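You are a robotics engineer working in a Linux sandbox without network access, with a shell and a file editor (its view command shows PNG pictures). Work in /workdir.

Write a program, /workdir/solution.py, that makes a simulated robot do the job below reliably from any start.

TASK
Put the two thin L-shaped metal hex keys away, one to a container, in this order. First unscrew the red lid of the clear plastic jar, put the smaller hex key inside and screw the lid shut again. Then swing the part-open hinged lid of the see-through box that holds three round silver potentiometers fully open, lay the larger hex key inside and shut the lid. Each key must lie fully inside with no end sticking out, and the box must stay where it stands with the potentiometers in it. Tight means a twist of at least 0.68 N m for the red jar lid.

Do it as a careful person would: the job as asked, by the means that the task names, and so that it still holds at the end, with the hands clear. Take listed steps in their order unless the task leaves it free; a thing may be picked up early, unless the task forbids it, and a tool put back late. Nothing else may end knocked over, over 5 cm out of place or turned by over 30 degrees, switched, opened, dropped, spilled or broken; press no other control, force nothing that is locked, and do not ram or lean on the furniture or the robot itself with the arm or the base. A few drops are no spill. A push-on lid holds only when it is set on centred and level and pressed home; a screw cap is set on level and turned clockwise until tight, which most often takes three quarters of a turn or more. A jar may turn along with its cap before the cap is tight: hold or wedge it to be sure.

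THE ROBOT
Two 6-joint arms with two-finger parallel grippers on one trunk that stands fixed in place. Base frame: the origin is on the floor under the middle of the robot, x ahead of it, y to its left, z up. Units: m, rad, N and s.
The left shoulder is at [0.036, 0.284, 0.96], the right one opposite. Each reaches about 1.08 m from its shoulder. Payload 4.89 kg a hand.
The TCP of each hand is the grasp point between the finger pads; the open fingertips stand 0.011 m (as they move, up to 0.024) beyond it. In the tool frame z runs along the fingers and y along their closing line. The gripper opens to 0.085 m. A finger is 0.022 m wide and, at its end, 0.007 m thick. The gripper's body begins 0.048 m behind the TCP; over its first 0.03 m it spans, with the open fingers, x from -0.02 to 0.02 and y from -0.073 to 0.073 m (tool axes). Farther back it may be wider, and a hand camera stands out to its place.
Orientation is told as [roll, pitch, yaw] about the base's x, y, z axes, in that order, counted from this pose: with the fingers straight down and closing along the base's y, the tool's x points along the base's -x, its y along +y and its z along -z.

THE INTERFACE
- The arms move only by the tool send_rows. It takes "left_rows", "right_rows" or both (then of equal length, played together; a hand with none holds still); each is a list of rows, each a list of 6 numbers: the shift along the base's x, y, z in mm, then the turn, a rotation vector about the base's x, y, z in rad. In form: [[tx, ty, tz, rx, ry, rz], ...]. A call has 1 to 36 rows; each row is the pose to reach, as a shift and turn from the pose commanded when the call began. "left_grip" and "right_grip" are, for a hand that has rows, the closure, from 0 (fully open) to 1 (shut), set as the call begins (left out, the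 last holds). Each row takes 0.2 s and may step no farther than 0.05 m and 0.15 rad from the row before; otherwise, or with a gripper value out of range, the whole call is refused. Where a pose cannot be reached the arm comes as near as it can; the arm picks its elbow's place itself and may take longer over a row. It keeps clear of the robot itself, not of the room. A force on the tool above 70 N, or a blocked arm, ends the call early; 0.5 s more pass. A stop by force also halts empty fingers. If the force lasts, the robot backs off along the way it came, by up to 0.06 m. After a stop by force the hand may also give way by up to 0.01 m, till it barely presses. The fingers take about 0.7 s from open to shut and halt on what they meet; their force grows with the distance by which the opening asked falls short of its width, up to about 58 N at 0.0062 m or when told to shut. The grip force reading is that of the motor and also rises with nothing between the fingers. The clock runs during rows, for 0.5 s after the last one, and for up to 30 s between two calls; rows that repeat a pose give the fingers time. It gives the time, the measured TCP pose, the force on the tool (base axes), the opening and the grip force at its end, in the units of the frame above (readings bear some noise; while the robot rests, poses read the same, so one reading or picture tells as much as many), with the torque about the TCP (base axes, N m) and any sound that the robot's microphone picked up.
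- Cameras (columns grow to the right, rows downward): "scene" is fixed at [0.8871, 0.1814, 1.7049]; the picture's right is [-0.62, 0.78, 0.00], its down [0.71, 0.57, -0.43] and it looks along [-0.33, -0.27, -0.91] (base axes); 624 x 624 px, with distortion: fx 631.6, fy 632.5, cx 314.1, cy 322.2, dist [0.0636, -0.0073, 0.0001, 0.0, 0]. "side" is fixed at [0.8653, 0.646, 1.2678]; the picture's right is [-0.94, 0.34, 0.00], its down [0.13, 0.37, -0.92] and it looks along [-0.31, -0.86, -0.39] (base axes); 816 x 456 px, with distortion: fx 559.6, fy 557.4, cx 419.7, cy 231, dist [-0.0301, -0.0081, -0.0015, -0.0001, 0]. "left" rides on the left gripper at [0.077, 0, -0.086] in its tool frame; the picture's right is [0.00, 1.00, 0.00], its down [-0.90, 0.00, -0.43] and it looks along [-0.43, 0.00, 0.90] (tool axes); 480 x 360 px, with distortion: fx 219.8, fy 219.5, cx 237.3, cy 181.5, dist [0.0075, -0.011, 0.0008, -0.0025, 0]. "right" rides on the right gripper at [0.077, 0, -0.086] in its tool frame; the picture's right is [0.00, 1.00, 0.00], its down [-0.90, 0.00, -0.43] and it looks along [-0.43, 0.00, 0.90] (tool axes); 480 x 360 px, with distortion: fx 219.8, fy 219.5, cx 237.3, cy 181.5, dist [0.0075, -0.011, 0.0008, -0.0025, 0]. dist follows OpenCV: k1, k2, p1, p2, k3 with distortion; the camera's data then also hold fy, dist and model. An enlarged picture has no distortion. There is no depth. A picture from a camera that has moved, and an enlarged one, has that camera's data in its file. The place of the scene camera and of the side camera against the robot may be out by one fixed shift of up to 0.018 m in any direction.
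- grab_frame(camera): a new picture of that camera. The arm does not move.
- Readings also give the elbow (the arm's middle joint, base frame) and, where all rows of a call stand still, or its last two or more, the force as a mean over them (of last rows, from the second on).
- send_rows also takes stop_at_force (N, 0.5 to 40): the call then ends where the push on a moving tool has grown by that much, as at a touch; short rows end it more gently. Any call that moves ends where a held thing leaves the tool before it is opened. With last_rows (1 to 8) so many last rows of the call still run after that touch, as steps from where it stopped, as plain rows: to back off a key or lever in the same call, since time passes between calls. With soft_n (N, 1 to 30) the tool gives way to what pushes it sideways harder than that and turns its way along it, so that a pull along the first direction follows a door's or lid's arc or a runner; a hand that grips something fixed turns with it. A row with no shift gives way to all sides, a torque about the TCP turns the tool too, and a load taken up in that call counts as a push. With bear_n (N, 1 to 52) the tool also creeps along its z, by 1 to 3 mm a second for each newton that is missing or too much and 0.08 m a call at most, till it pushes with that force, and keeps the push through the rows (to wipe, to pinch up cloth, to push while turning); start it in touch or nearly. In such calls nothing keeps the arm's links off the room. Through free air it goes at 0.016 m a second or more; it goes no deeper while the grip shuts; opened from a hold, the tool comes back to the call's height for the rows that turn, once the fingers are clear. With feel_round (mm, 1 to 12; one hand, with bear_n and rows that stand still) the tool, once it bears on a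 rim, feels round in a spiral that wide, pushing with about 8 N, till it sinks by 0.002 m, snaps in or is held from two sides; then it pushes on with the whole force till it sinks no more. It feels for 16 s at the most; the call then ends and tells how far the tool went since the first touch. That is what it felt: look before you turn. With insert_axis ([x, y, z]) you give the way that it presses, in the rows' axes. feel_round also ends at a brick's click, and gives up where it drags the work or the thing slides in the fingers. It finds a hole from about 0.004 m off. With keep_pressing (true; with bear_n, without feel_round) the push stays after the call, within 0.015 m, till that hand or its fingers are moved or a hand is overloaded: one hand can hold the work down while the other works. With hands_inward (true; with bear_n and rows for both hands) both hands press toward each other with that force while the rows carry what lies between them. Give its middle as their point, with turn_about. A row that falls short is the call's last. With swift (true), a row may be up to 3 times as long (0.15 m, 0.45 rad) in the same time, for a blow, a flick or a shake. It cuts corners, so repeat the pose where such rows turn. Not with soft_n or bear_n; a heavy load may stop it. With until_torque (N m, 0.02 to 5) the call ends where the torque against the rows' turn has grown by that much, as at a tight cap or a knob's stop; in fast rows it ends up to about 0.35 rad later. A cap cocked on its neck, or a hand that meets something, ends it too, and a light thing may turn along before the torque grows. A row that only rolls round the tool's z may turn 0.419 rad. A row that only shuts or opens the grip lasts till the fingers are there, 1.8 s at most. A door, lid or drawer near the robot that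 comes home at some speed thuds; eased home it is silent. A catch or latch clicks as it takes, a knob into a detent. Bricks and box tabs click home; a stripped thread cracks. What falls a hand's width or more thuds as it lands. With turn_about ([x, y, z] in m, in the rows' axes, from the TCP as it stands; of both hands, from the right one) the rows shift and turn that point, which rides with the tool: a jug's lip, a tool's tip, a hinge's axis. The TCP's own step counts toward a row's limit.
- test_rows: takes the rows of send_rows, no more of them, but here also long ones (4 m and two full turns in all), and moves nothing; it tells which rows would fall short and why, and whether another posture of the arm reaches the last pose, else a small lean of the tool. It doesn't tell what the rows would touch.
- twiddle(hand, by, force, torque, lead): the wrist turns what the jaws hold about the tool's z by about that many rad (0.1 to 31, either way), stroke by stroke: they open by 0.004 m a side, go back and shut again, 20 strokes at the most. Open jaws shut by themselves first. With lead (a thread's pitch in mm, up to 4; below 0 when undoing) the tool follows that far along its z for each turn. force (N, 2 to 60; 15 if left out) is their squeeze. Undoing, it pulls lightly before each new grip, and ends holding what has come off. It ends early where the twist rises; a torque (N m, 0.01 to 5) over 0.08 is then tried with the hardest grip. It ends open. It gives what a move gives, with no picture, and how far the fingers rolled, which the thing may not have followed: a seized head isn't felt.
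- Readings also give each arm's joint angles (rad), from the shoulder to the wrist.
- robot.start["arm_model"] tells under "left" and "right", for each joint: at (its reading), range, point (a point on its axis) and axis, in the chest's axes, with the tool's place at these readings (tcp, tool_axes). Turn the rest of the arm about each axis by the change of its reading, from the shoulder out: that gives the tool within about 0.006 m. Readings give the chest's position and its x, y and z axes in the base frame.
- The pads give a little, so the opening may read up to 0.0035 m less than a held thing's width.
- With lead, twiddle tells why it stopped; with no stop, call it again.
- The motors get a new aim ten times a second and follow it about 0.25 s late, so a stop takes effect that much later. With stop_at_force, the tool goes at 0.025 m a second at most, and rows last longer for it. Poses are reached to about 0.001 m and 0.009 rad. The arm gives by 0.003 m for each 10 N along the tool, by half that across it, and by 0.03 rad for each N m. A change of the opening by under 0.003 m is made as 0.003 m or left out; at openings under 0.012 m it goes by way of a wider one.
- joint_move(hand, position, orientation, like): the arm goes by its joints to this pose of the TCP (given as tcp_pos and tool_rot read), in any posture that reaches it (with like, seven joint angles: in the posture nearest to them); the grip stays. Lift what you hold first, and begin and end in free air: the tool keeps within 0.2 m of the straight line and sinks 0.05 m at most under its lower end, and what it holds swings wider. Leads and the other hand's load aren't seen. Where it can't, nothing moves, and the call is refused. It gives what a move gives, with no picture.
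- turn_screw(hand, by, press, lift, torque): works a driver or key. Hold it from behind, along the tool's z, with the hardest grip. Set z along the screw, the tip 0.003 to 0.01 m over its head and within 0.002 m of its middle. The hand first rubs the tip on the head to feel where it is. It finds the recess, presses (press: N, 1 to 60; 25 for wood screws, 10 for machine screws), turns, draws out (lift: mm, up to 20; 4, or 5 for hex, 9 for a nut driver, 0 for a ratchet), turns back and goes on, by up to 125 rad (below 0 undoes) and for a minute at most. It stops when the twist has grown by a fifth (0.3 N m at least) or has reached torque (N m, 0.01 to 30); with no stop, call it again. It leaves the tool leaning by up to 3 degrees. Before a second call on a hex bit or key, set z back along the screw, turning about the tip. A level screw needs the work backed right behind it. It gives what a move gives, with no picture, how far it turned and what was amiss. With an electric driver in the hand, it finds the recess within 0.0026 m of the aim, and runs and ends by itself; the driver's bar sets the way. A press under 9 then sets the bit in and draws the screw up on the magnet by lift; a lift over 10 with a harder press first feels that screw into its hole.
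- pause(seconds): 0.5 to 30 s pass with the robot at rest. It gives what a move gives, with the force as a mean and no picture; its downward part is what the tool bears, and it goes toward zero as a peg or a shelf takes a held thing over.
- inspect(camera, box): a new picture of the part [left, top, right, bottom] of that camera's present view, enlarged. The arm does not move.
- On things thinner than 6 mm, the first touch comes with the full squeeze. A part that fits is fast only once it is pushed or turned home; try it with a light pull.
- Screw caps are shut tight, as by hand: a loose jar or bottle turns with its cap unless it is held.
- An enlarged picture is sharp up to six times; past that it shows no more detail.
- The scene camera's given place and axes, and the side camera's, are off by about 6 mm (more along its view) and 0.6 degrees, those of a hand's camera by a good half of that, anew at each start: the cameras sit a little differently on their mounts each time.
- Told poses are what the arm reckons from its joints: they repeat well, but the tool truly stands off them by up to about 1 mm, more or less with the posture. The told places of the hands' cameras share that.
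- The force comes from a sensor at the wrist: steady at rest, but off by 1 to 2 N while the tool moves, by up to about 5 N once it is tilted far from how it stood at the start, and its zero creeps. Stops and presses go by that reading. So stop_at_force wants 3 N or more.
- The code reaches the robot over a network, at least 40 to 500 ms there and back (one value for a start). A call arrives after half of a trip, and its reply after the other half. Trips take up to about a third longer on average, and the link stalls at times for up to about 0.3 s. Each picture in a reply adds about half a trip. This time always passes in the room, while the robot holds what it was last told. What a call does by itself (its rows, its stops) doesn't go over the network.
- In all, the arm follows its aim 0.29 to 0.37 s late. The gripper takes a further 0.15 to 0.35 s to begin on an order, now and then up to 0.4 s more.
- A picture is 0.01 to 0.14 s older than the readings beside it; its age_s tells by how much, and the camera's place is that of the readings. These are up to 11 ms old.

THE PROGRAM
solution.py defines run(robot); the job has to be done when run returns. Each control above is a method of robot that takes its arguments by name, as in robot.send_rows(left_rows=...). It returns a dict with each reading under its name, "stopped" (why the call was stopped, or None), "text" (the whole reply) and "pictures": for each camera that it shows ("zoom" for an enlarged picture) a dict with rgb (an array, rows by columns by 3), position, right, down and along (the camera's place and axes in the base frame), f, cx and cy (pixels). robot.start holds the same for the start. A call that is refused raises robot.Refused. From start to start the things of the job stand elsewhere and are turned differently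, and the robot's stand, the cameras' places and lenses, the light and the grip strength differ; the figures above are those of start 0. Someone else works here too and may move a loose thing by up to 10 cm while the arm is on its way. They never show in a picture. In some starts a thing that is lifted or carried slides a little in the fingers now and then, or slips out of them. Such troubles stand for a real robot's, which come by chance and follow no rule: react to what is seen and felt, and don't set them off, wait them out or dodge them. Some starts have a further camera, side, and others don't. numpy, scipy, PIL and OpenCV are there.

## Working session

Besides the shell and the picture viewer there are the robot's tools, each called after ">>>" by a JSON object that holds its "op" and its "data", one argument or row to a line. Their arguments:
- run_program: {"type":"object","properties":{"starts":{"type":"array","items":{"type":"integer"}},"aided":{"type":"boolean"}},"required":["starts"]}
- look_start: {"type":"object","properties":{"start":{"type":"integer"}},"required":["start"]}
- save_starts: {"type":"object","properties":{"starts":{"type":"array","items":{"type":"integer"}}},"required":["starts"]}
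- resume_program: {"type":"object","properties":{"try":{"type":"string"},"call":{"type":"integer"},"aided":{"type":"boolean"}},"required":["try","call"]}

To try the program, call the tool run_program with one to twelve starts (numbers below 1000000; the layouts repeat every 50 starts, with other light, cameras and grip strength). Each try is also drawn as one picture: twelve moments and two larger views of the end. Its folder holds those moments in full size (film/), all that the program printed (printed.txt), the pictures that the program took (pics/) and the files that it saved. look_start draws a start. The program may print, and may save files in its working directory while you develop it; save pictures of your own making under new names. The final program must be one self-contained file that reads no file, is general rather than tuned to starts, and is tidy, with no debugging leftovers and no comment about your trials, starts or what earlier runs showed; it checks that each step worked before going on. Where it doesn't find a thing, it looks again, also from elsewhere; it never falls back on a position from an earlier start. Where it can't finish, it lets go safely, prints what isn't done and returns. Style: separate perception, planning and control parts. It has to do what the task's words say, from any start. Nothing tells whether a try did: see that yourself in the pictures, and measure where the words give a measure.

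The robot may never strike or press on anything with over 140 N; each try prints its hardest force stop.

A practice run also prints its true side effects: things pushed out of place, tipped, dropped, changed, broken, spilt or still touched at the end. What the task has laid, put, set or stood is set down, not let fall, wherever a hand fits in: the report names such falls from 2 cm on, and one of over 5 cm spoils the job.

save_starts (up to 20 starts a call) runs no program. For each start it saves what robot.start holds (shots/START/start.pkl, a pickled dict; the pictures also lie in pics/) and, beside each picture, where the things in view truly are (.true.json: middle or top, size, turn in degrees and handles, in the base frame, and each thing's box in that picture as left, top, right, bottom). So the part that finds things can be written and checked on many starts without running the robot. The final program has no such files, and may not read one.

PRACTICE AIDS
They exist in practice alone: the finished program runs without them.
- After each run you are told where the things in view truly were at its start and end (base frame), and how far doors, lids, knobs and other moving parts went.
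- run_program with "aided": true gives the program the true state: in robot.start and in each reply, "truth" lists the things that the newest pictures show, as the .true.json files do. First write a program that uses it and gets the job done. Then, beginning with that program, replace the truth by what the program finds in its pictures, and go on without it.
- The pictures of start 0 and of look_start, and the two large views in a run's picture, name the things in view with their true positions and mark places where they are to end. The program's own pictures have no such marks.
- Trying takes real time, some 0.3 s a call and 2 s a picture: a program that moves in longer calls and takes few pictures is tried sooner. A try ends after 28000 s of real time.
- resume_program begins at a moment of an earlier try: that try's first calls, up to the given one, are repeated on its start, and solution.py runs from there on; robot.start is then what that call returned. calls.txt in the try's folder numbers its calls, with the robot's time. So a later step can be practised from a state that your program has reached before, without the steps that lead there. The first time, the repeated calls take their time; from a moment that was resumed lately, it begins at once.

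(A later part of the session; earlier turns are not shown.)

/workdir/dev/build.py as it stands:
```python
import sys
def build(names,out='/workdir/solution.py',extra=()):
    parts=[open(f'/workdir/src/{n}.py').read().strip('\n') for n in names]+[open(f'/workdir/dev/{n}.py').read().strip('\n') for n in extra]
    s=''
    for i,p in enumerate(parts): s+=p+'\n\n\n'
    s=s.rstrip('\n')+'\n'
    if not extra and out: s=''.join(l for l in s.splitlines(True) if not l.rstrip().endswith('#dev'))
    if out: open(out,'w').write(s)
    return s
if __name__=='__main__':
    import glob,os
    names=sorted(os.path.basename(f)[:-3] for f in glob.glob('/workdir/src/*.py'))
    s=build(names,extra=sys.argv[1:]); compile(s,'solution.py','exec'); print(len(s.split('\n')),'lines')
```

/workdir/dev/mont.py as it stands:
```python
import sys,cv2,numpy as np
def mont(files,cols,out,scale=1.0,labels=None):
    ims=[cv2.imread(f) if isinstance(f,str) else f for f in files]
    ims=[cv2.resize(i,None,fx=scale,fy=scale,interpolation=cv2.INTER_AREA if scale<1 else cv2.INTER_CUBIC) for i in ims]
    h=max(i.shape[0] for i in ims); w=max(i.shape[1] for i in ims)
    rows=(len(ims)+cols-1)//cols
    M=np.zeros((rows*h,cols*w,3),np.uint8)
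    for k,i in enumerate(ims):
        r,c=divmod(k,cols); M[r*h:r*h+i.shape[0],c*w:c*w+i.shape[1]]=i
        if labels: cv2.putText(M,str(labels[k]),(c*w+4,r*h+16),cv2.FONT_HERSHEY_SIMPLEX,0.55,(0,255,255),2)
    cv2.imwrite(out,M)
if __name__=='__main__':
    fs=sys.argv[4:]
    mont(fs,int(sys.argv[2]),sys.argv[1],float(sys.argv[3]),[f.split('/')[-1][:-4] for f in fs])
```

```bash
cd /workdir && cat src/33_keyplans.py src/32_layout.py src/15_shapes.py
```

```text
# ======================================================================================
# Planning: taking a key and letting it go
# ======================================================================================

class Grasp(NamedTuple):
    """The hand's pose at a key that lies still, and that key in the tool frame once it is pinched."""
    cost: float
    arm: object
    pose: Pose
    opening: float
    held: Key


def margin_cost(margin):
    return np.where(margin > 0, 0.005 / np.maximum(margin, MARGINS[0]), np.inf)


def misses_fingers(points, thick, opening):
    """Do these points of a key, in the tool frame, keep clear of the places where the fingertips come down?"""
    beside, across, beyond = np.abs(points).T
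    return ((beside > PAD_HALF_WIDTH + thick / 2 + 0.0035)
            | (abs(across - (opening + PAD_THICKNESS) / 2) > (PAD_THICKNESS + thick) / 2 + 0.0015)
            | (beyond > fingertip(opening) + thick / 2 + 0.002)).all()


def tips_at(spot, axes, floor, opening):
    """The pose in which the fingertips' lowest edge reaches past a spot of a key, as far as the floor allows."""
    lowest = axes @ [-PAD_HALF_WIDTH * np.sign(axes[2, 0].round(3)), 0, fingertip(opening)]
    return Pose(lift(spot, max(floor, spot[2] - 0.006)) - lowest, axes)


def grips(key, floor, opening):
    """(cost, pose, key in the tool frame) of each way to pinch one arm of a key, as deep as the floor allows.

    The hand may lean along that arm, and it may stand askew, as the key turns into line when the fingers shut.
    """
    thick, line, middle = key.size.thick, key.line(), key.middle
    limbs = (0.0, key.size.long), (key.side * KEY_BEND, key.size.short)
    leans, skews = np.radians([0, 8, -8, 16, -16, 24, -24, 32, -32]), np.radians([0, 12, -12, 24, -24])
    for (angle, reach), lean, skew, flip in itertools.product(limbs, leans, skews, (0, math.pi)):
        way = key.pose.R @ heading(angle)
        axes = hand_axes(bearing(way) + skew + flip, lean, bearing(way) + skew)
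        for station in np.arange(0.01, reach - 0.002, 0.004):
            contact = key.pose.p + station * way
            pose = tips_at(contact, axes, floor, thick)
            in_line = Pose(contact + about_z(skew) @ (key.pose.p - contact), about_z(skew) @ key.pose.R)
            held = key._replace(pose=pose.inverse().times(in_line))
            if misses_fingers(pose.local(line), thick, opening) and misses_fingers(held.line(), thick, thick + 0.007):
                overhang = max(0.0, station + PAD_HALF_WIDTH / 2 - reach)
                yield ((lean != 0) + 2 * abs(lean) + 4 * abs(skew) + 40 * apart(contact, middle) + 150 * overhang
                       + abs(way[2]), pose, held)


def plan_grasps(arms, relief, key, floor):
    """The grasps of a key that are free and within reach.

    Those cost more that would pinch something else as well or swing the key against it, and so do those in which
    the fingertips come to stand on what the key leans on.
    """
    grasps = []
    for opening, shallow, extra in [(0.02, 0.0, 0.0), (0.013, 0.0, 0.6)] + [(0.016, 0.008, 1.5)] * (not key.is_level):
        costs, poses, helds = zip(*grips(key, floor, opening))
        lines = np.array([pose.apply(held.line()) for pose, held in zip(poses, helds)])
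        swing = length(lines - key.line()).max(-1) * (relief.room(lines, MARGINS[0]) < 0)
        poses, skin = stack(poses), hand_points(opening)
        pinches_more = relief.room(poses.shifted(shallow * UP).apply(hand_points(key.size.thick)), MARGINS[0]) < 0
        for arm in arms:
            margin = np.minimum(*(margin_of(arm, relief, poses.shifted(rise * UP), skin) for rise in (shallow, HOVER)))
            total = costs + margin_cost(margin) + extra + 3 * pinches_more + 2 * apart(poses.p, arm.chain.base)
            grasps += [Grasp(total[index] + 400 * swing[index], arm, poses.pick(index), opening, helds[index])
                       for index in np.flatnonzero((margin > 0) & (swing < 0.01))]
    return grasps


def plan_shove(arms, relief, key, floor):
    """(arm, pose, shift): shut fingertips come down beside a key and push it into the open, or else push it over."""
    line, skin, options = key.line(), hand_points(0.0), []
    with_key = Relief(relief.ground, np.vstack([relief.posts, key_posts(key)]))
    stances = list(itertools.product(line[::-2], np.radians(np.arange(-180, 180, 30)), np.radians([0, 20, 40])))
    at_key = stack([tips_at(spot, hand_axes(yaw, lean), floor, 0.0) for spot, yaw, lean in stances])
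    spots, _, leans = map(np.array, zip(*stances))
    for arm, way in itertools.product(arms, heading(np.radians(np.arange(0, 360, 30)))):
        track = line + np.linspace(0.005, 0.03, 6)[:, None, None] * way
        if relief.room(track, 0.0).min() < 0 or relief.ground.inset(track).min() < 0.02:
            continue
        poses = at_key.shifted(-0.02 * way)
        margin = np.min([margin_of(arm, with_key, poses.shifted(rise * UP), skin) for rise in (0.0, HOVER)]
                        + [margin_of(arm, relief, at_key.shifted(on * way), skin) for on in (0.0, 0.022)], 0)
        aim = (60 * abs(np.cross(spots - key.middle, way)[:, 2]) if key.is_level else
               200 * (line[:, 2].max() - spots[:, 2]) - 4 * abs(dot(way, key.pose.R[:, 2])))
        cost = margin_cost(margin) + leans + aim + sum(relief.room(track[-1], gap) < 0 for gap in MARGINS)
        options.append((cost.min(), arm, poses.pick(cost.argmin()), 0.042 * way))
    cost, *plan = min(options, key=lambda option: option[0], default=[np.inf])
    if np.isinf(cost):
        raise Trouble(f'no hand gets at the {key.size.name}')
    return plan


def plan_handover(arm, held, taker, relief):
    """The pose in which the arm lays the held key on a free spot, turned so that the taker can get at it."""
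    skin, now = hand_points(0.02), arm.pose.times(held.pose)
    spins = np.radians(sorted(range(-180, 180, 20), key=abs))
    lay = stack([Pose(about_z(spin) @ (arm.pose.p - now.p), about_z(spin) @ arm.pose.R) for spin in spins])
    lay = lay.shifted(-lay.apply(np.vstack([skin, held.line()]))[0, :, 2].min() * UP)
    ways = spins + bearing(now.R[:, 0])
    take = Pose(0.02 * heading(ways) + fingertip(0) * UP, np.array([hand_axes(way) for way in ways]))
    for spot in free_spots(relief, now.p, 0.055):
        angles = taker.chain.solve(take.shifted(spot + 0.08 * UP))[0]
        handy = (angles[:, 2] > 0.45) & (abs(angles[:, 5]) < 2.4)
        for hand, poses in ((arm, lay), (arm, lay.shifted(2 * HOVER * UP)), (taker, take)):
            if handy.any():
                handy &= margin_of(hand, relief, poses.shifted(spot), skin) == MARGINS[-1]
        if handy.any():
            return lay.pick(handy.argmax()).shifted(spot)
    raise Trouble(f'no free place to lay the {held.size.name} down')


def plan_regrip(arm, held, relief, lid):
    """(pose, grasp): the pose that lays the key on the lid with its long arm sticking out, and a deep grasp of that end.

    Fingers that stand on the bench get hold of a key by their very tips; beside the lid they can reach past it.
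    """
    size, opening, options = held.size, 0.016, []
    for way, lean, flip in itertools.product(np.radians(np.arange(-180, 180, 15)), np.radians([40, 32]), (0, math.pi)):
        key = Pose(lid + 0.015 * heading(way) + size.thick / 2 * UP, about_z(way))
        axes = hand_axes(way + flip, lean, way + math.pi)
        end, edge = key.apply([size.long, 0, 0]), lid + LID_RADIUS * heading(way)
        outward, fingers = axes[:, 0] * np.sign(dot(axes[:, 0], heading(way))), axes[:, 2]
        pose = Pose(end - 0.007 * outward, axes).backed(fingertip(size.thick) + 0.0015 - dot(edge - end, fingers))
        lay = key.times(held.pose.inverse())
        poses = stack([lay, lay.shifted(HOVER * UP), pose, pose.backed(HOVER), pose.shifted(HOVER * UP)])
        cost = (margin_cost(margin_of(arm, relief, poses, hand_points(opening)).min()) - 3 * lean
                + 0.2 * (length(turn_vector(lay.R @ arm.pose.R.T)) + length(turn_vector(axes @ lay.R.T)))
                + 4 * math.exp(-relief.ground.inset(end) / 0.04))
        options.append((lay, Grasp(cost, arm, pose, opening, held._replace(pose=pose.inverse().times(key)))))
    lay, grasp = min(options, key=lambda option: option[1].cost)
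    if np.isinf(grasp.cost):
        raise Trouble(f'the {arm.side} hand finds no room at the jar lid')
    return lay, grasp


def release_opening(size):
    return size.thick + 0.006


def plan_into_jar(arm, relief, held, foot):
    """Poses that bring the held key over the jar, through its neck, and on until the knuckles near the rim."""
    options = []
    for yaw in np.radians(np.arange(-180, 180, 15)):
        axes = hand_axes(yaw)
        points = held.line() @ axes.T
        middle, radius = cv2.minEnclosingCircle(np.float32(1000 * points[:, :2]))
        middle, radius = lift(middle, 0.0) / 1000, radius / 1000 + held.size.thick / 2
        swerve = middle * min(1.0, (JAR_RADIUS - 0.006 - radius) / (length(middle) + 1e-6))
        over = foot - middle + (JAR_HEIGHT + 0.016 - min(points[:, 2].min(), -fingertip(0))) * UP
        through = foot - middle + (RING_HEIGHT - 0.008 + fingertip(0)) * UP
        deep = foot - middle + swerve + (JAR_HEIGHT - 0.042 + fingertip(0)) * UP
        poses = [Pose(place, axes) for place in (over, through, deep)]
        hand = hand_points(arm.opening)
        margin = margin_of(arm, relief, stack(poses), hand[hand[:, 2] < -0.06]).min()
        options.append((margin_cost(margin) + 0.3 * length(turn_vector(axes @ arm.pose.R.T)), poses))
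    cost, poses = min(options, key=lambda option: option[0])
    if np.isinf(cost):
        raise Trouble(f'the {arm.side} hand does not get into the jar')
    return poses


def plan_into_box(arm, relief, held, box):
    """Poses that bring the held key over the box, and as low between its walls and knobs as the fingers fit."""
    key_points, hand = held.line(), hand_points(release_opening(held.size))
    fingers, thick = hand[hand[:, 2] > -0.035], held.size.thick
    options = list(itertools.product(np.radians(np.arange(-180, 180, 10)), np.radians([0, 12, -12, 24, -24])))
    axes = np.array([hand_axes(yaw, lean) for yaw, lean in options])
    shifts = Sheet(-0.6 * BOX_HALF, 0.6 * BOX_HALF, 0.002).points(0.0).reshape(-1, 3)
    poses = Pose((box.pose.apply(shifts)[:, None] - axes @ held.middle).reshape(-1, 3), np.tile(axes, (len(shifts), 1, 1)))
    cost = np.tile(0.6 * abs(np.array(options)[:, 1]), len(shifts))
    clear = np.max([margin * (relief.room(lift(poses.apply(key_points), box.pose.p[2] + SHAFT_HEIGHT + margin), margin) > 0.002)
                    for margin in thick / 2 + np.array([0.002, 0.0035, 0.005])], 0)
    inside = (abs(box.pose.local(poses.apply(key_points))[..., :2]) < BOX_HALF).all((1, 2)) & (clear > 0)
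    poses, cost = poses.pick(inside), (cost - 300 * clear)[inside]
    floor = box.pose.p[2] + BOX_WALL + thick
    rise = np.max([-relief.room(poses.apply(fingers), 0.002), -relief.room(poses.apply(key_points), thick),
                   floor - poses.apply(key_points)[..., 2].min(-1)], 0)
    poses, cost = poses.shifted(rise[:, None] * UP), cost + 100 * rise
    for index in np.argsort(cost)[:1000]:
        deep = poses.pick(index)
        over = deep.shifted((box.pose.p[2] + BOX_HEIGHT + 0.009 - deep.apply(np.vstack([key_points, fingers]))[:, 2].min()) * UP)
        if margin_of(arm, relief, stack([over, deep]), hand[hand[:, 2] <= -0.035]).all():
            return [over, deep]
    raise Trouble(f'the {arm.side} hand does not get into the box')
class Layout:
    """Where the things of the job stand, as last seen: the jar's foot, the top of its lid, the box and the keys."""

    def __init__(self, ground):
        self.ground = ground
        self.jar, self.lid, self.box, self.keys = None, None, None, {}
        self.jar_home, self.doubted = None, []

    @property
    def jar_covered(self):
        return self.lid is not None and self.lid[2] > self.ground.height + JAR_HEIGHT

    @property
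    def lid_is_loose(self):
        return self.lid is not None and not self.jar_covered

    @property
    def jar_top(self):
        """The middle of the red edge that shows: the lid's, or else the ring's."""
        return self.lid if self.jar_covered else self.jar + RING_HEIGHT * UP

    @property
    def jar_is_away(self):
        return self.jar_home is not None and self.jar is not None and apart(self.jar, self.jar_home) > 0.02

    def doubts(self, key):
        """How often a key that was seen just so has failed to be there."""
        return sum(key.is_like(other, 0.012) for other in self.doubted)

    def in_jar(self, points):
        return self.jar is not None and (apart(points, self.jar) < JAR_RADIUS) & (points[..., 2] < self.jar[2] + JAR_HEIGHT)

    def in_box(self, points):
        return self.box is not None and (abs(self.box.pose.local(points)) < (*BOX_HALF, BOX_HEIGHT)).all(-1)

    def encloses(self, points):
        return np.all(self.in_jar(points) | self.in_box(points))

    def open_bench(self, points):
        """Which points lie on the bench, outside the containers and the clutter."""
        free = (self.ground.inset(points) > -0.005) & (self.ground.tops[self.ground.sheet.index(points)] == 0)
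        return free & np.logical_not(self.in_jar(points) | self.in_box(points))

    def _jar_posts(self):
        wall = (JAR_RADIUS - NECK_RADIUS) / 2
        return post_rows(circle(self.jar + JAR_HEIGHT * UP, NECK_RADIUS + wall, 90), wall)

    def _box_posts(self, flap):
        pose, angle, pots = self.box
        corners = (BOX_HALF - BOX_WALL / 2) * np.array([(-1, -1), (1, -1), (1, 1), (-1, 1), (-1, -1)])
        posts = [post_rows(pose.apply(along_line(lift(corners, BOX_HEIGHT), 0.002)), BOX_WALL / 2),
                 post_rows(pose.apply(pots + POT_HEIGHT * UP), POT_RADIUS),
                 post_rows(pose.apply(pots + SHAFT_HEIGHT * UP), SHAFT_RADIUS)]
        for radius in np.arange(0, FLAP_LENGTH + FLAP_TAB, 0.003) if flap else ():
            half = np.array([0, BOX_HALF[1] if radius < FLAP_LENGTH + 0.002 else TAB_HALF, 0])
            middle = flap_point(angle, radius) + 0.002 * UP
            posts.append(post_rows(pose.apply(along_line([middle - half, middle + half], 0.003)), 0.002))
        return np.vstack(posts)

    def posts(self, without=()):
        """Posts for all known things but those named: 'jar', 'lid', 'flap' or a key's size."""
        posts = [np.zeros((0, 4))]
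        if self.jar is not None and 'jar' not in without:
            posts.append(self._jar_posts())
        if self.lid is not None and ('jar' if self.jar_covered else 'lid') not in without:
            posts.append(post_rows(self.lid, LID_RADIUS))
        if self.box is not None:
            posts.append(self._box_posts('flap' not in without))
        return np.vstack(posts + [key_posts(key) for size, key in self.keys.items() if size not in without])

    def relief(self, without=(), arms=()):
        return Relief(self.ground, np.vstack([self.posts(without)] + [arm_posts(arm) for arm in arms]))


def free_spots(relief, near, clearance):
    """Places on the bare bench with that much room about them: those with more room and near by come first."""
    ground = relief.ground
    spots = ground.sheet.points(ground.height)
    free = ground.bare & (ground.inset(spots) > 0) & (relief.room(spots[..., None, :], MARGINS[0]) > 0)
    room = ndimage.distance_transform_edt(free)[::3, ::3] * ground.sheet.cell
    spots, room = spots[::3, ::3][room > clearance], room[room > clearance]
    return spots[np.argsort(apart(spots, near) - 3 * np.minimum(room, clearance + 0.035))]
# ======================================================================================
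# Shapes of the gripper and of the things of the job
# ======================================================================================

FULL_OPENING = 0.085
PAD_HALF_WIDTH, PAD_THICKNESS = 0.011, 0.0068
CAMERA_IN_TOOL = np.array([0.077, 0.0, -0.086])


def fingertip(opening):
    """How far the fingertips stand beyond the TCP."""
    return math.sqrt(0.0575 ** 2 - (opening / 2 - 0.0057) ** 2) - 0.033


def finger_points(opening, side):
    """The skin of one finger with its links, in the tool frame."""
    y, z = opening / 2, fingertip(opening)
    outline = along_line([(y, z - 0.037), (y, z), (y + PAD_THICKNESS, z), (y + PAD_THICKNESS, z - 0.007),
                          (y + 0.013, z - 0.007), (y + 0.013, z - 0.035), (y + 0.031, z - 0.045),
                          (y + 0.031, z - 0.052), (0.074, -0.06), (0.074, -0.095), (0.037, -0.1)], 0.008)
    half_width = np.interp(z - outline[:, 1], [0.033, 0.043, 0.08], [PAD_HALF_WIDTH, 0.014, 0.02])
    return np.vstack([np.column_stack([share * half_width, side * outline[:, 0], outline[:, 1]])
                      for share in (-1, -0.33, 0.33, 1)])


def hand_points(opening):
    """The skin of the whole hand with its camera, in the tool frame."""
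    camera = along_line([(0.037, -0.122), (0.073, -0.117), (0.097, -0.103), (0.088, -0.082), (0.064, -0.096)], 0.012)
    socket = along_line([(-0.03, -0.082), (-0.053, -0.082), (-0.053, -0.119)], 0.012)
    sides = [np.insert(np.vstack([camera, socket]), 1, y, axis=1) for y in (-0.015, 0.0, 0.015)]
    housing = [circle(z * UP, radius, 14) for z, radius in ((-0.048, 0.02), (-0.1, 0.039), (-0.125, 0.039))]
    return np.vstack([finger_points(opening, -1), finger_points(opening, 1), *sides, *housing])


def hand_silhouette(opening):
    """Convex pieces of the hand that hide part of its own camera's picture, in the tool frame."""
    fingers = [finger_points(opening, side) for side in (-1, 1)]
    tips = [points[points[:, 2] > fingertip(opening) - 0.04] for points in fingers]
    roots = np.vstack([points[points[:, 2] < fingertip(opening) - 0.03] for points in fingers])
    return [np.vstack([part + 0.003 * shift for shift in circle(0 * UP, 1, 4)]) for part in (*tips, roots)]


JAR_RADIUS, JAR_HEIGHT, JAR_FLOOR, NECK_RADIUS = 0.040, 0.086, 0.004, 0.031
RING_RADIUS, RING_HEIGHT = 0.036, 0.069
LID_RADIUS, LID_HEIGHT, SHUT_JAR_HEIGHT = 0.0365, 0.018, 0.089

# The box's frame stands on the bench under its middle; x points to the hinge, y runs along the hinge.
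BOX_HALF = np.array([0.031, 0.0525])
BOX_HEIGHT, BOX_WALL = 0.036, 0.002
HINGE = np.array([0.031, 0.0, 0.037])
FLAP_LENGTH, FLAP_TAB, TAB_HALF, FLAP_OPEN = 0.062, 0.006, 0.012, radians(120)
POT_PITCH, POT_OFFSET, POT_RADIUS, POT_HEIGHT = 0.0313, 0.003, 0.012, 0.016
SHAFT_RADIUS, SHAFT_HEIGHT = 0.004, 0.032


class KeySize(NamedTuple):
    name: str
    long: float
    short: float
    thick: float


SMALL_KEY = KeySize('small hex key', 0.0385, 0.0205, 0.003)
LARGE_KEY = KeySize('large hex key', 0.058, 0.0265, 0.004)
KEY_BEND = radians(85)


class Key(NamedTuple):
    """A hex key. Its frame sits in the bend, x along the long arm; the short arm is on that side (+1 or -1) of y."""
    size: KeySize
    side: int
    pose: Pose

    def skeleton(self, step=0.004):
        """The middle line in the key's own frame, from the long arm's end to the short arm's."""
        return along_line([(self.size.long, 0, 0), (0, 0, 0), self.size.short * heading(self.side * KEY_BEND)], step)

    def line(self):
        return self.pose.apply(self.skeleton())

    @property
    def middle(self):
        return self.line().mean(0)

    @property
    def is_level(self):
        return np.ptp(self.line()[:, 2]) < 0.0001

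    def is_like(self, other, tolerance):
        return other.size == self.size and length(other.line() - self.line()).max() < tolerance


class Load(NamedTuple):
    """What a hand carries: its width between the fingers, its skin in the tool frame, and the key if it is one."""
    name: str
    width: float
    points: np.ndarray
    key: Key = None


LID_LOAD = Load('jar lid', 2 * LID_RADIUS, circle(LID_HEIGHT * UP, LID_RADIUS))


class Box(NamedTuple):
    """The parts box, the angle of its hinged lid (the flap) and the feet of the potentiometers in its frame."""
    pose: Pose
    angle: float
    pots: np.ndarray


def flap_point(angle, radius):
    """The point of the flap's middle line at that distance from the hinge, in the box's frame."""
    return HINGE + radius * np.array([-math.cos(angle), 0.0, math.sin(angle)])
```

```bash
cd /workdir && cat runs/026_start55/out.txt; python dev/tr.py 026_start55 200 245 2>&1 | cut -c1-220
```

```text
#46 Done: find the things.
#55 holder sees [-0.5 -1.9 89. ]
#93 Done: open the jar.
#107 hover look 2.3 2.23
#136 changed 460
#136 Done: put the small key into the jar.
#143 holder sees [-1.8 -1.1 69. ]
#170 bound in stroke 2
#187 Done: screw the jar shut.
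#190 flap 49.0
#196 flap 120.0
#196 Done: open the box.
#209 hover look 6.1 7.3
#225 askew score 0.18
#225 askew large hex key [0.8549, -0.0237, 0.8592] 0.061 None
#242 changed 910
#242 Done: lay the large key into the box.
#243 flap 120.0
#248 pressed at 0.039808411098961716
#251 flap 2.5
#251 Done: shut the box.
#252 Done: draw the hands back.
200 is_near_its_place/_look_near/_look_at/_face/go r3 [884.2,-8.7,996.2] y27 w85.3
201 y_is_near_its_place/_look_near/_look_at/glance PIC right
202 key/fetch_key/pick_up/mind_the_jar/seems_moved PIC right
203 key/fetch_key/pick_up/mind_the_jar/seems_moved PIC scene
204 /fetch_key/pick_up/pinch/last_look/set_opening l1 [450.2,450.0,1199.6] y-0 w20.2
205 _key/fetch_key/pick_up/pinch/last_look/go/park r24 [450.2,-450.1,1190.5] y0 w85.3
206 _key/fetch_key/pick_up/pinch/last_look/go/park r2 [449.5,-450.0,1200.2] y0 w85.3
207 large_key/fetch_key/pick_up/pinch/last_look/go l24 [827.4,-16.5,970.8] y-18 w20.2
208 large_key/fetch_key/pick_up/pinch/last_look/go l3 [826.4,-16.1,936.5] y-18 w20.2
209 e_key/fetch_key/pick_up/pinch/last_look/glance PIC left
210 ar_its_place/_look_near/_look_at/_face/go/park l24 [452.6,450.9,1168.2] y-0 w20.2
211 ar_its_place/_look_near/_look_at/_face/go/park l3 [450.4,450.2,1200.3] y-0 w20.2
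212 is_near_its_place/_look_near/_look_at/_face/go r24 [884.1,-35.3,1002.9] y25 w85.3
213 is_near_its_place/_look_near/_look_at/_face/go r3 [884.4,-8.8,996.1] y26 w85.3
214 y_is_near_its_place/_look_near/_look_at/glance PIC right
215 y_is_near_its_place/_look_askew/change/go/park r24 [452.2,-450.9,1167.5] y0 w85.3
216 y_is_near_its_place/_look_askew/change/go/park r3 [450.1,-450.5,1199.8] y0 w85.3
217 ey/key_is_near_its_place/_look_askew/change/go l24 [851.4,65.4,1023.7] y-23 w20.2
218 _near_its_place/_look_askew/change/set_opening l1 [851.5,65.7,1023.8] y-23 w0.0
219 k/key/key_is_near_its_place/_look_askew/change PIC left
220 key/key_is_near_its_place/_look_askew/_face/go l18 [829.4,87.5,999.6] y51 w0.0
221 ast_look/key/key_is_near_its_place/_look_askew PIC left
222 key/key_is_near_its_place/_look_askew/_face/go l19 [817.3,-3.1,992.9] y-29 w0.0
223 ast_look/key/key_is_near_its_place/_look_askew PIC left
224 key/key_is_near_its_place/_look_askew/_face/go l19 [747.0,-60.2,1000.0] y-109 w0.0
225 ast_look/key/key_is_near_its_place/_look_askew PIC left
226 _key/fetch_key/pick_up/pinch/hover/set_opening l1 [747.0,-60.2,1000.1] y-109 w20.2
227 tow_large_key/fetch_key/pick_up/pinch/hover/go l22 [826.7,-15.1,911.2] y-18 w20.2
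228 etch_key/pick_up/pinch/set_tips_down/come_down l5 [826.5,-16.5,892.4] y-18 w20.2
229 tch_key/pick_up/pinch/set_tips_down/touch_down l8 [826.5,-16.1,886.4] y-18 w20.2 STOP stopped in row 5 (left hand): the force 
230 arge_key/fetch_key/pick_up/pinch/set_tips_down l2 [826.6,-16.1,886.4] y-18 w20.2
231 y/fetch_key/pick_up/pinch/grip_key/set_opening l1 [826.5,-16.1,886.5] y-18 w4.3 K(848,-32,863,13.0,2)
232 tow_large_key/fetch_key/pick_up/pinch/lift_off l6 [826.6,-16.3,912.0] y-18 w4.3 K(849,-32,886,14.0,3)
233 achieve/stow_large_key/go l24 [826.4,54.4,955.0] y-129 w4.3 K(827,49,918,-87.0,46)
234 achieve/stow_large_key/go l14 [816.9,94.0,957.4] y-180 w4.3 K(819,102,921,-135.0,51)
235 achieve/stow_large_key/let_in l11 [817.0,94.2,921.7] y180 w4.3 STOP stopped in row 11 (left hand): the force K(819,103,886,-136.0,51)
236 achieve/stow_large_key/let_in l3 [816.7,94.3,924.8] y180 w4.3 K(819,103,889,-136.0,51)
237 achieve/stow_large_key/let_in/set_opening l1 [816.8,94.3,924.8] y180 w10.1 K(816,104,877,-143.0,27)
238 achieve/stow_large_key/let_in l6 [817.1,94.3,967.6] y180 w10.1
239 chieve/large_key_is_stowed/key_is_in/change/go l24 [848.7,70.1,1012.5] y-57 w10.1
240 chieve/large_key_is_stowed/key_is_in/change/go l8 [850.5,65.7,1024.1] y-24 w10.1
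241 rge_key_is_stowed/key_is_in/change/set_opening l1 [850.5,65.7,1024.1] y-24 w0.0
242 achieve/large_key_is_stowed/key_is_in/change PIC left
243 eve/box_is_shut/box/_look_near/_look_at/glance PIC left
244 achieve/shut_box/push_flap/set_opening l1 [850.5,65.7,1024.1] y-24 w0.0
245 achieve/shut_box/push_flap/go l9 [905.3,78.8,997.2] y-1 w0.0
```

```bash
cd /workdir && cat dev/tr.py; cat dev/rec.py; cat dev/off.py; ls runs/026_start55 runs/026_start55/film; cat runs/026_start55/printed.txt | tail -30
```

```text
# usage: tr.py run first last  -> compact trace of calls
import sys,pickle,glob,os,numpy as np
run=sys.argv[1]
if '_' not in run: run=os.path.basename(sorted(glob.glob(f'/workdir/runs/*_start{run}'))[-1])
log,ex=pickle.load(open(f'/workdir/runs/{run}/log.pkl','rb'))
a,b=(int(sys.argv[2]),int(sys.argv[3])) if len(sys.argv)>3 else (0,10**6)
short={'plastic jar':'J','red jar lid':'L','small hex key':'s','large hex key':'K','clear parts box':'B','clear box lid':'F'}
def tv(t): return (t['now'],) if 'now' in t else (*[round(1000*x) for x in t['centre']],t.get('yaw'),t.get('tilt'))
prev={}; side='left'
for e in log:
    ch=''
    for n,k in short.items():
        if n in e['truth']:
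            v=tv(e['truth'][n])
            if k in prev and prev[k]!=v: ch+=f' {k}{v}'.replace(', ',',')
            prev[k]=v
    if not a<=e['call']<=b: continue
    kw=dict(e['kw']); st=e['state']
    for s in('left','right'):
        if s+'_rows' in kw or kw.get('hand')==s: side=s
    n=kw.pop(side+'_rows',(0,))[0]; [kw.pop(k,None) for k in('box','like','position','orientation','hand')]
    tag='/'.join(x for x in e['tag'].split('/') if x not in('follow','_travel','_find','nudge','move','close_up','attempt'))[-46:]
    o=f"{e['call']} {tag} "
    if e['name'] in('inspect','grab_frame'): o+='PIC '+kw['camera']
    elif e['name']!='start':
        o+=f"{side[0]}{n} {[round(1000*x,1) for x in st[side+'_tcp_pos']]} y{np.degrees(st[side+'_tool_rot'][2]):.0f} w{1000*st[side+'_width']:.1f}".replace(', ',',')
        F=st[side+'_force']; T=st[side+'_ft_torque']
        if np.linalg.norm(F)>2.5: o+=f' F{[round(x) for x in F]}'.replace(', ',',')
        if abs(T[2])>0.1: o+=f' T{T[2]:.2f}'
        if st.get('stopped'): o+=' STOP '+st['stopped'][:40]
        o+=''.join(' ['+l[:60]+']' for l in e.get('text','').split('\n') if any(w in l for w in ('sound','heard','click','thud','crack')))
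    if len(sys.argv)>3 or ch or 'STOP' in o or '[s' in o: print(o+ch)

# ---- development wrapper (never part of the final file) ----
import pickle as _pk, traceback as _tb, builtins as _bi
_out=[]
def print(*a):
    _out.append('#%d '%_R[0].n+' '.join(str(x) for x in a))
_R=[None]
class _Rec:
    def __init__(s, robot):
        s._r=robot; s.Refused=robot.Refused; s.start={k:v for k,v in robot.start.items() if k!='truth'}; s.truth={}; s.log=[]; s.state={}; s.n=0; s.tag=None; _R[0]=s
        s._see('start',{},robot.start)
    def _see(s,name,kw,o):
        for x in o.get('truth') or []:
            n=x['name']
            if n in ('volume potentiometer','potentiometer shaft'): continue
            s.truth[n]=x
        s.state.update({k:v for k,v in o.items() if k not in('pictures','truth','text')})
        import sys
        f=sys._getframe(); st=[]
        while f:
            if f.f_code.co_name not in('call','_see','_send','<listcomp>','<genexpr>','<module>','run','__init__','_run') and f.f_globals is globals(): st.append(f.f_code.co_name)
            f=f.f_back
        keep=name in('inspect','grab_frame','start')
        s.log.append(dict(call=s.n,name=name,kw={k:(v if 'rows' not in k else (len(v),v[-1])) for k,v in kw.items()},state={k:v for k,v in s.state.items() if k!='arm_model'},truth=dict(s.truth),tag='/'.join(st[::-1]),text=o.get('text','')[:1500],
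             pictures={c:{k:(v if k!='rgb' else cv2.imencode('.jpg',v,[1,97,cv2.IMWRITE_JPEG_SAMPLING_FACTOR,cv2.IMWRITE_JPEG_SAMPLING_FACTOR_444])[1]) for k,v in p.items()} for c,p in (o.get('pictures') or {}).items() if keep}))
    def __getattr__(s,name):
        f=getattr(s._r,name)
        def call(**kw):
            s.n+=1
            o=f(**kw); s._see(name,kw,o); return {k:v for k,v in o.items() if k!='truth'}
        return call
_run=run; _cal=calibrate; _extra={}
def calibrate(*a):
    r=_cal(*a); _extra['corr']={k:tuple(v) for k,v in r[0].items()}; _extra['height']=r[1]; return r
_Ground=Ground.__init__
def _gi(s,*a):
    _Ground(s,*a); _extra['ground']={k:(tuple(v) if k=='_front_edge' else np.copy(v)) for k,v in s.__dict__.items() if k!='sheet'}
Ground.__init__=_gi
def run(robot):
    r=_Rec(robot)
    try: _run(r)
    except Exception:
        _out.append(_tb.format_exc()); _bi.print('CRASH',_out[-1][-400:])
    finally:
        _pk.dump((r.log,_extra),open('log.pkl','wb')); open('out.txt','w').write('\n'.join(_out)+'\n')
import sys,glob,os,pickle,time
sys.path.insert(0,'/workdir/dev')
from build import build
from mont import mont
_names=sorted(os.path.basename(f)[:-3] for f in glob.glob('/workdir/src/*.py'))
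open('/tmp/sol_off.py','w').write(build(_names,out=None))
exec(compile(open('/tmp/sol_off.py').read(),'/tmp/sol_off.py','exec'))
np.set_printoptions(precision=4,suppress=True,linewidth=200)
IDENT=Pose(np.zeros(3),np.eye(3))
def load(run,corr=None):
    log=pickle.load(open(f'/workdir/runs/{run}/log.pkl','rb')); out=[]
    for e in log:
        for c,p in e['pictures'].items():
            if 'rgb' not in p: continue
            cam=e['kw'].get('camera',c); st=e['state']; hand=(); tool=None
            if cam in('left','right'):
                tool=Pose(np.array(st[cam+'_tcp_pos']),Rotation.from_euler('xyz',st[cam+'_tool_rot']).as_matrix()@TOOL_DOWN)
                hand=[tool.apply(x) for x in hand_silhouette(max(0,st[cam+'_width']))]
                p={**p,'position':tool.apply(CAMERA_IN_TOOL)}
            v=View(cam,p,(corr or {}).get(cam,IDENT),hand); v.tag=e['tag'] or 'start'; v.truth=e['truth']; v.call=e['call']; v.tool=tool; v.state=st
            out.append(v)
    return out
def bgr(a): return np.ascontiguousarray(np.clip(a,0,255).astype(np.uint8)[...,::-1])
def topview(a): return np.ascontiguousarray(a[::-1,::-1])
RUNS12=[f'012_start{s}' for s in (8,10,22,26,43,47,15,48,36,11,17,25)]
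RUNS13=[f'013_start{s}' for s in (3,27,33,20,42,45)]
def getlog(run):
    run=str(run)
    if '_' not in run: run=os.path.basename(sorted(glob.glob(f'/workdir/runs/*_start{run}'))[-1])
    return pickle.load(open(f'/workdir/runs/{run}/log.pkl','rb'))
def toolpose(st,side): return Pose(np.array(st[side+'_tcp_pos']),Rotation.from_euler('xyz',st[side+'_tool_rot']).as_matrix()@TOOL_DOWN)
def load2(run):
    log,ex=getlog(run); out={}; corr={c:Pose(*v) for c,v in ex.get('corr',{}).items()}
    for e in log:
        for c,p in e['pictures'].items():
            cam=e['kw'].get('camera',c); st=e['state']; hand=(); tool=None; p={**p,'rgb':cv2.imdecode(p['rgb'],1)}
            if cam in('left','right'):
                tool=toolpose(st,cam); hand=[tool.apply(x) for x in hand_silhouette(max(0,st[cam+'_width']))]
                p={**p,'position':tool.apply(CAMERA_IN_TOOL)}
            v=View(cam,p,corr.get(cam,IDENT),hand); v.tag=e['tag']; v.truth=e['truth']; v.call=e['call']; v.tool=tool; v.state=st
            out[e['call'] or cam]=v
    L=None
    if 'ground' in ex:
        g=Ground.__new__(Ground); g.__dict__.update(ex['ground']); g.height=float(g.height); g.sheet=Sheet(*WORK_AREA,0.004); L=Layout(g)
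    return out,L
def show(views,size=400,cols=3,out='/tmp/m.png'):
    ims=[]
    for v in views:
        im=bgr(v.rgb) if hasattr(v,'rgb') else v
        im=cv2.resize(im,(size,size),interpolation=cv2.INTER_AREA)
        if hasattr(v,'call'): cv2.putText(im,f'{v.call} {v.camera}',(5,18),0,0.6,(255,0,0),2)
        ims.append(im)
    while len(ims)%cols: ims.append(ims[0]*0)
    cv2.imwrite(out,np.vstack([np.hstack(ims[i:i+cols]) for i in range(0,len(ims),cols)]))
def boxviews():
    out=[]
    for d,h,a in pickle.load(open('/tmp/boxviews.pkl','rb')):
        v=View.__new__(View); v.__dict__.update(d); v.told=Pose(*v.told); v.correction=Pose(*v.correction); out.append((v,h,a))
    return out
runs/026_start55:
calls.txt
film
film.png
log.pkl
out.txt
pics
printed.txt
solution.py

runs/026_start55/film:
00_0s.png
01_18s.png
02_53s.png
03_90s.png
04_116s.png
05_157s.png
06_214s.png
07_268s.png
08_339s.png
09_424s.png
10_569s.png
11_686s.png
```

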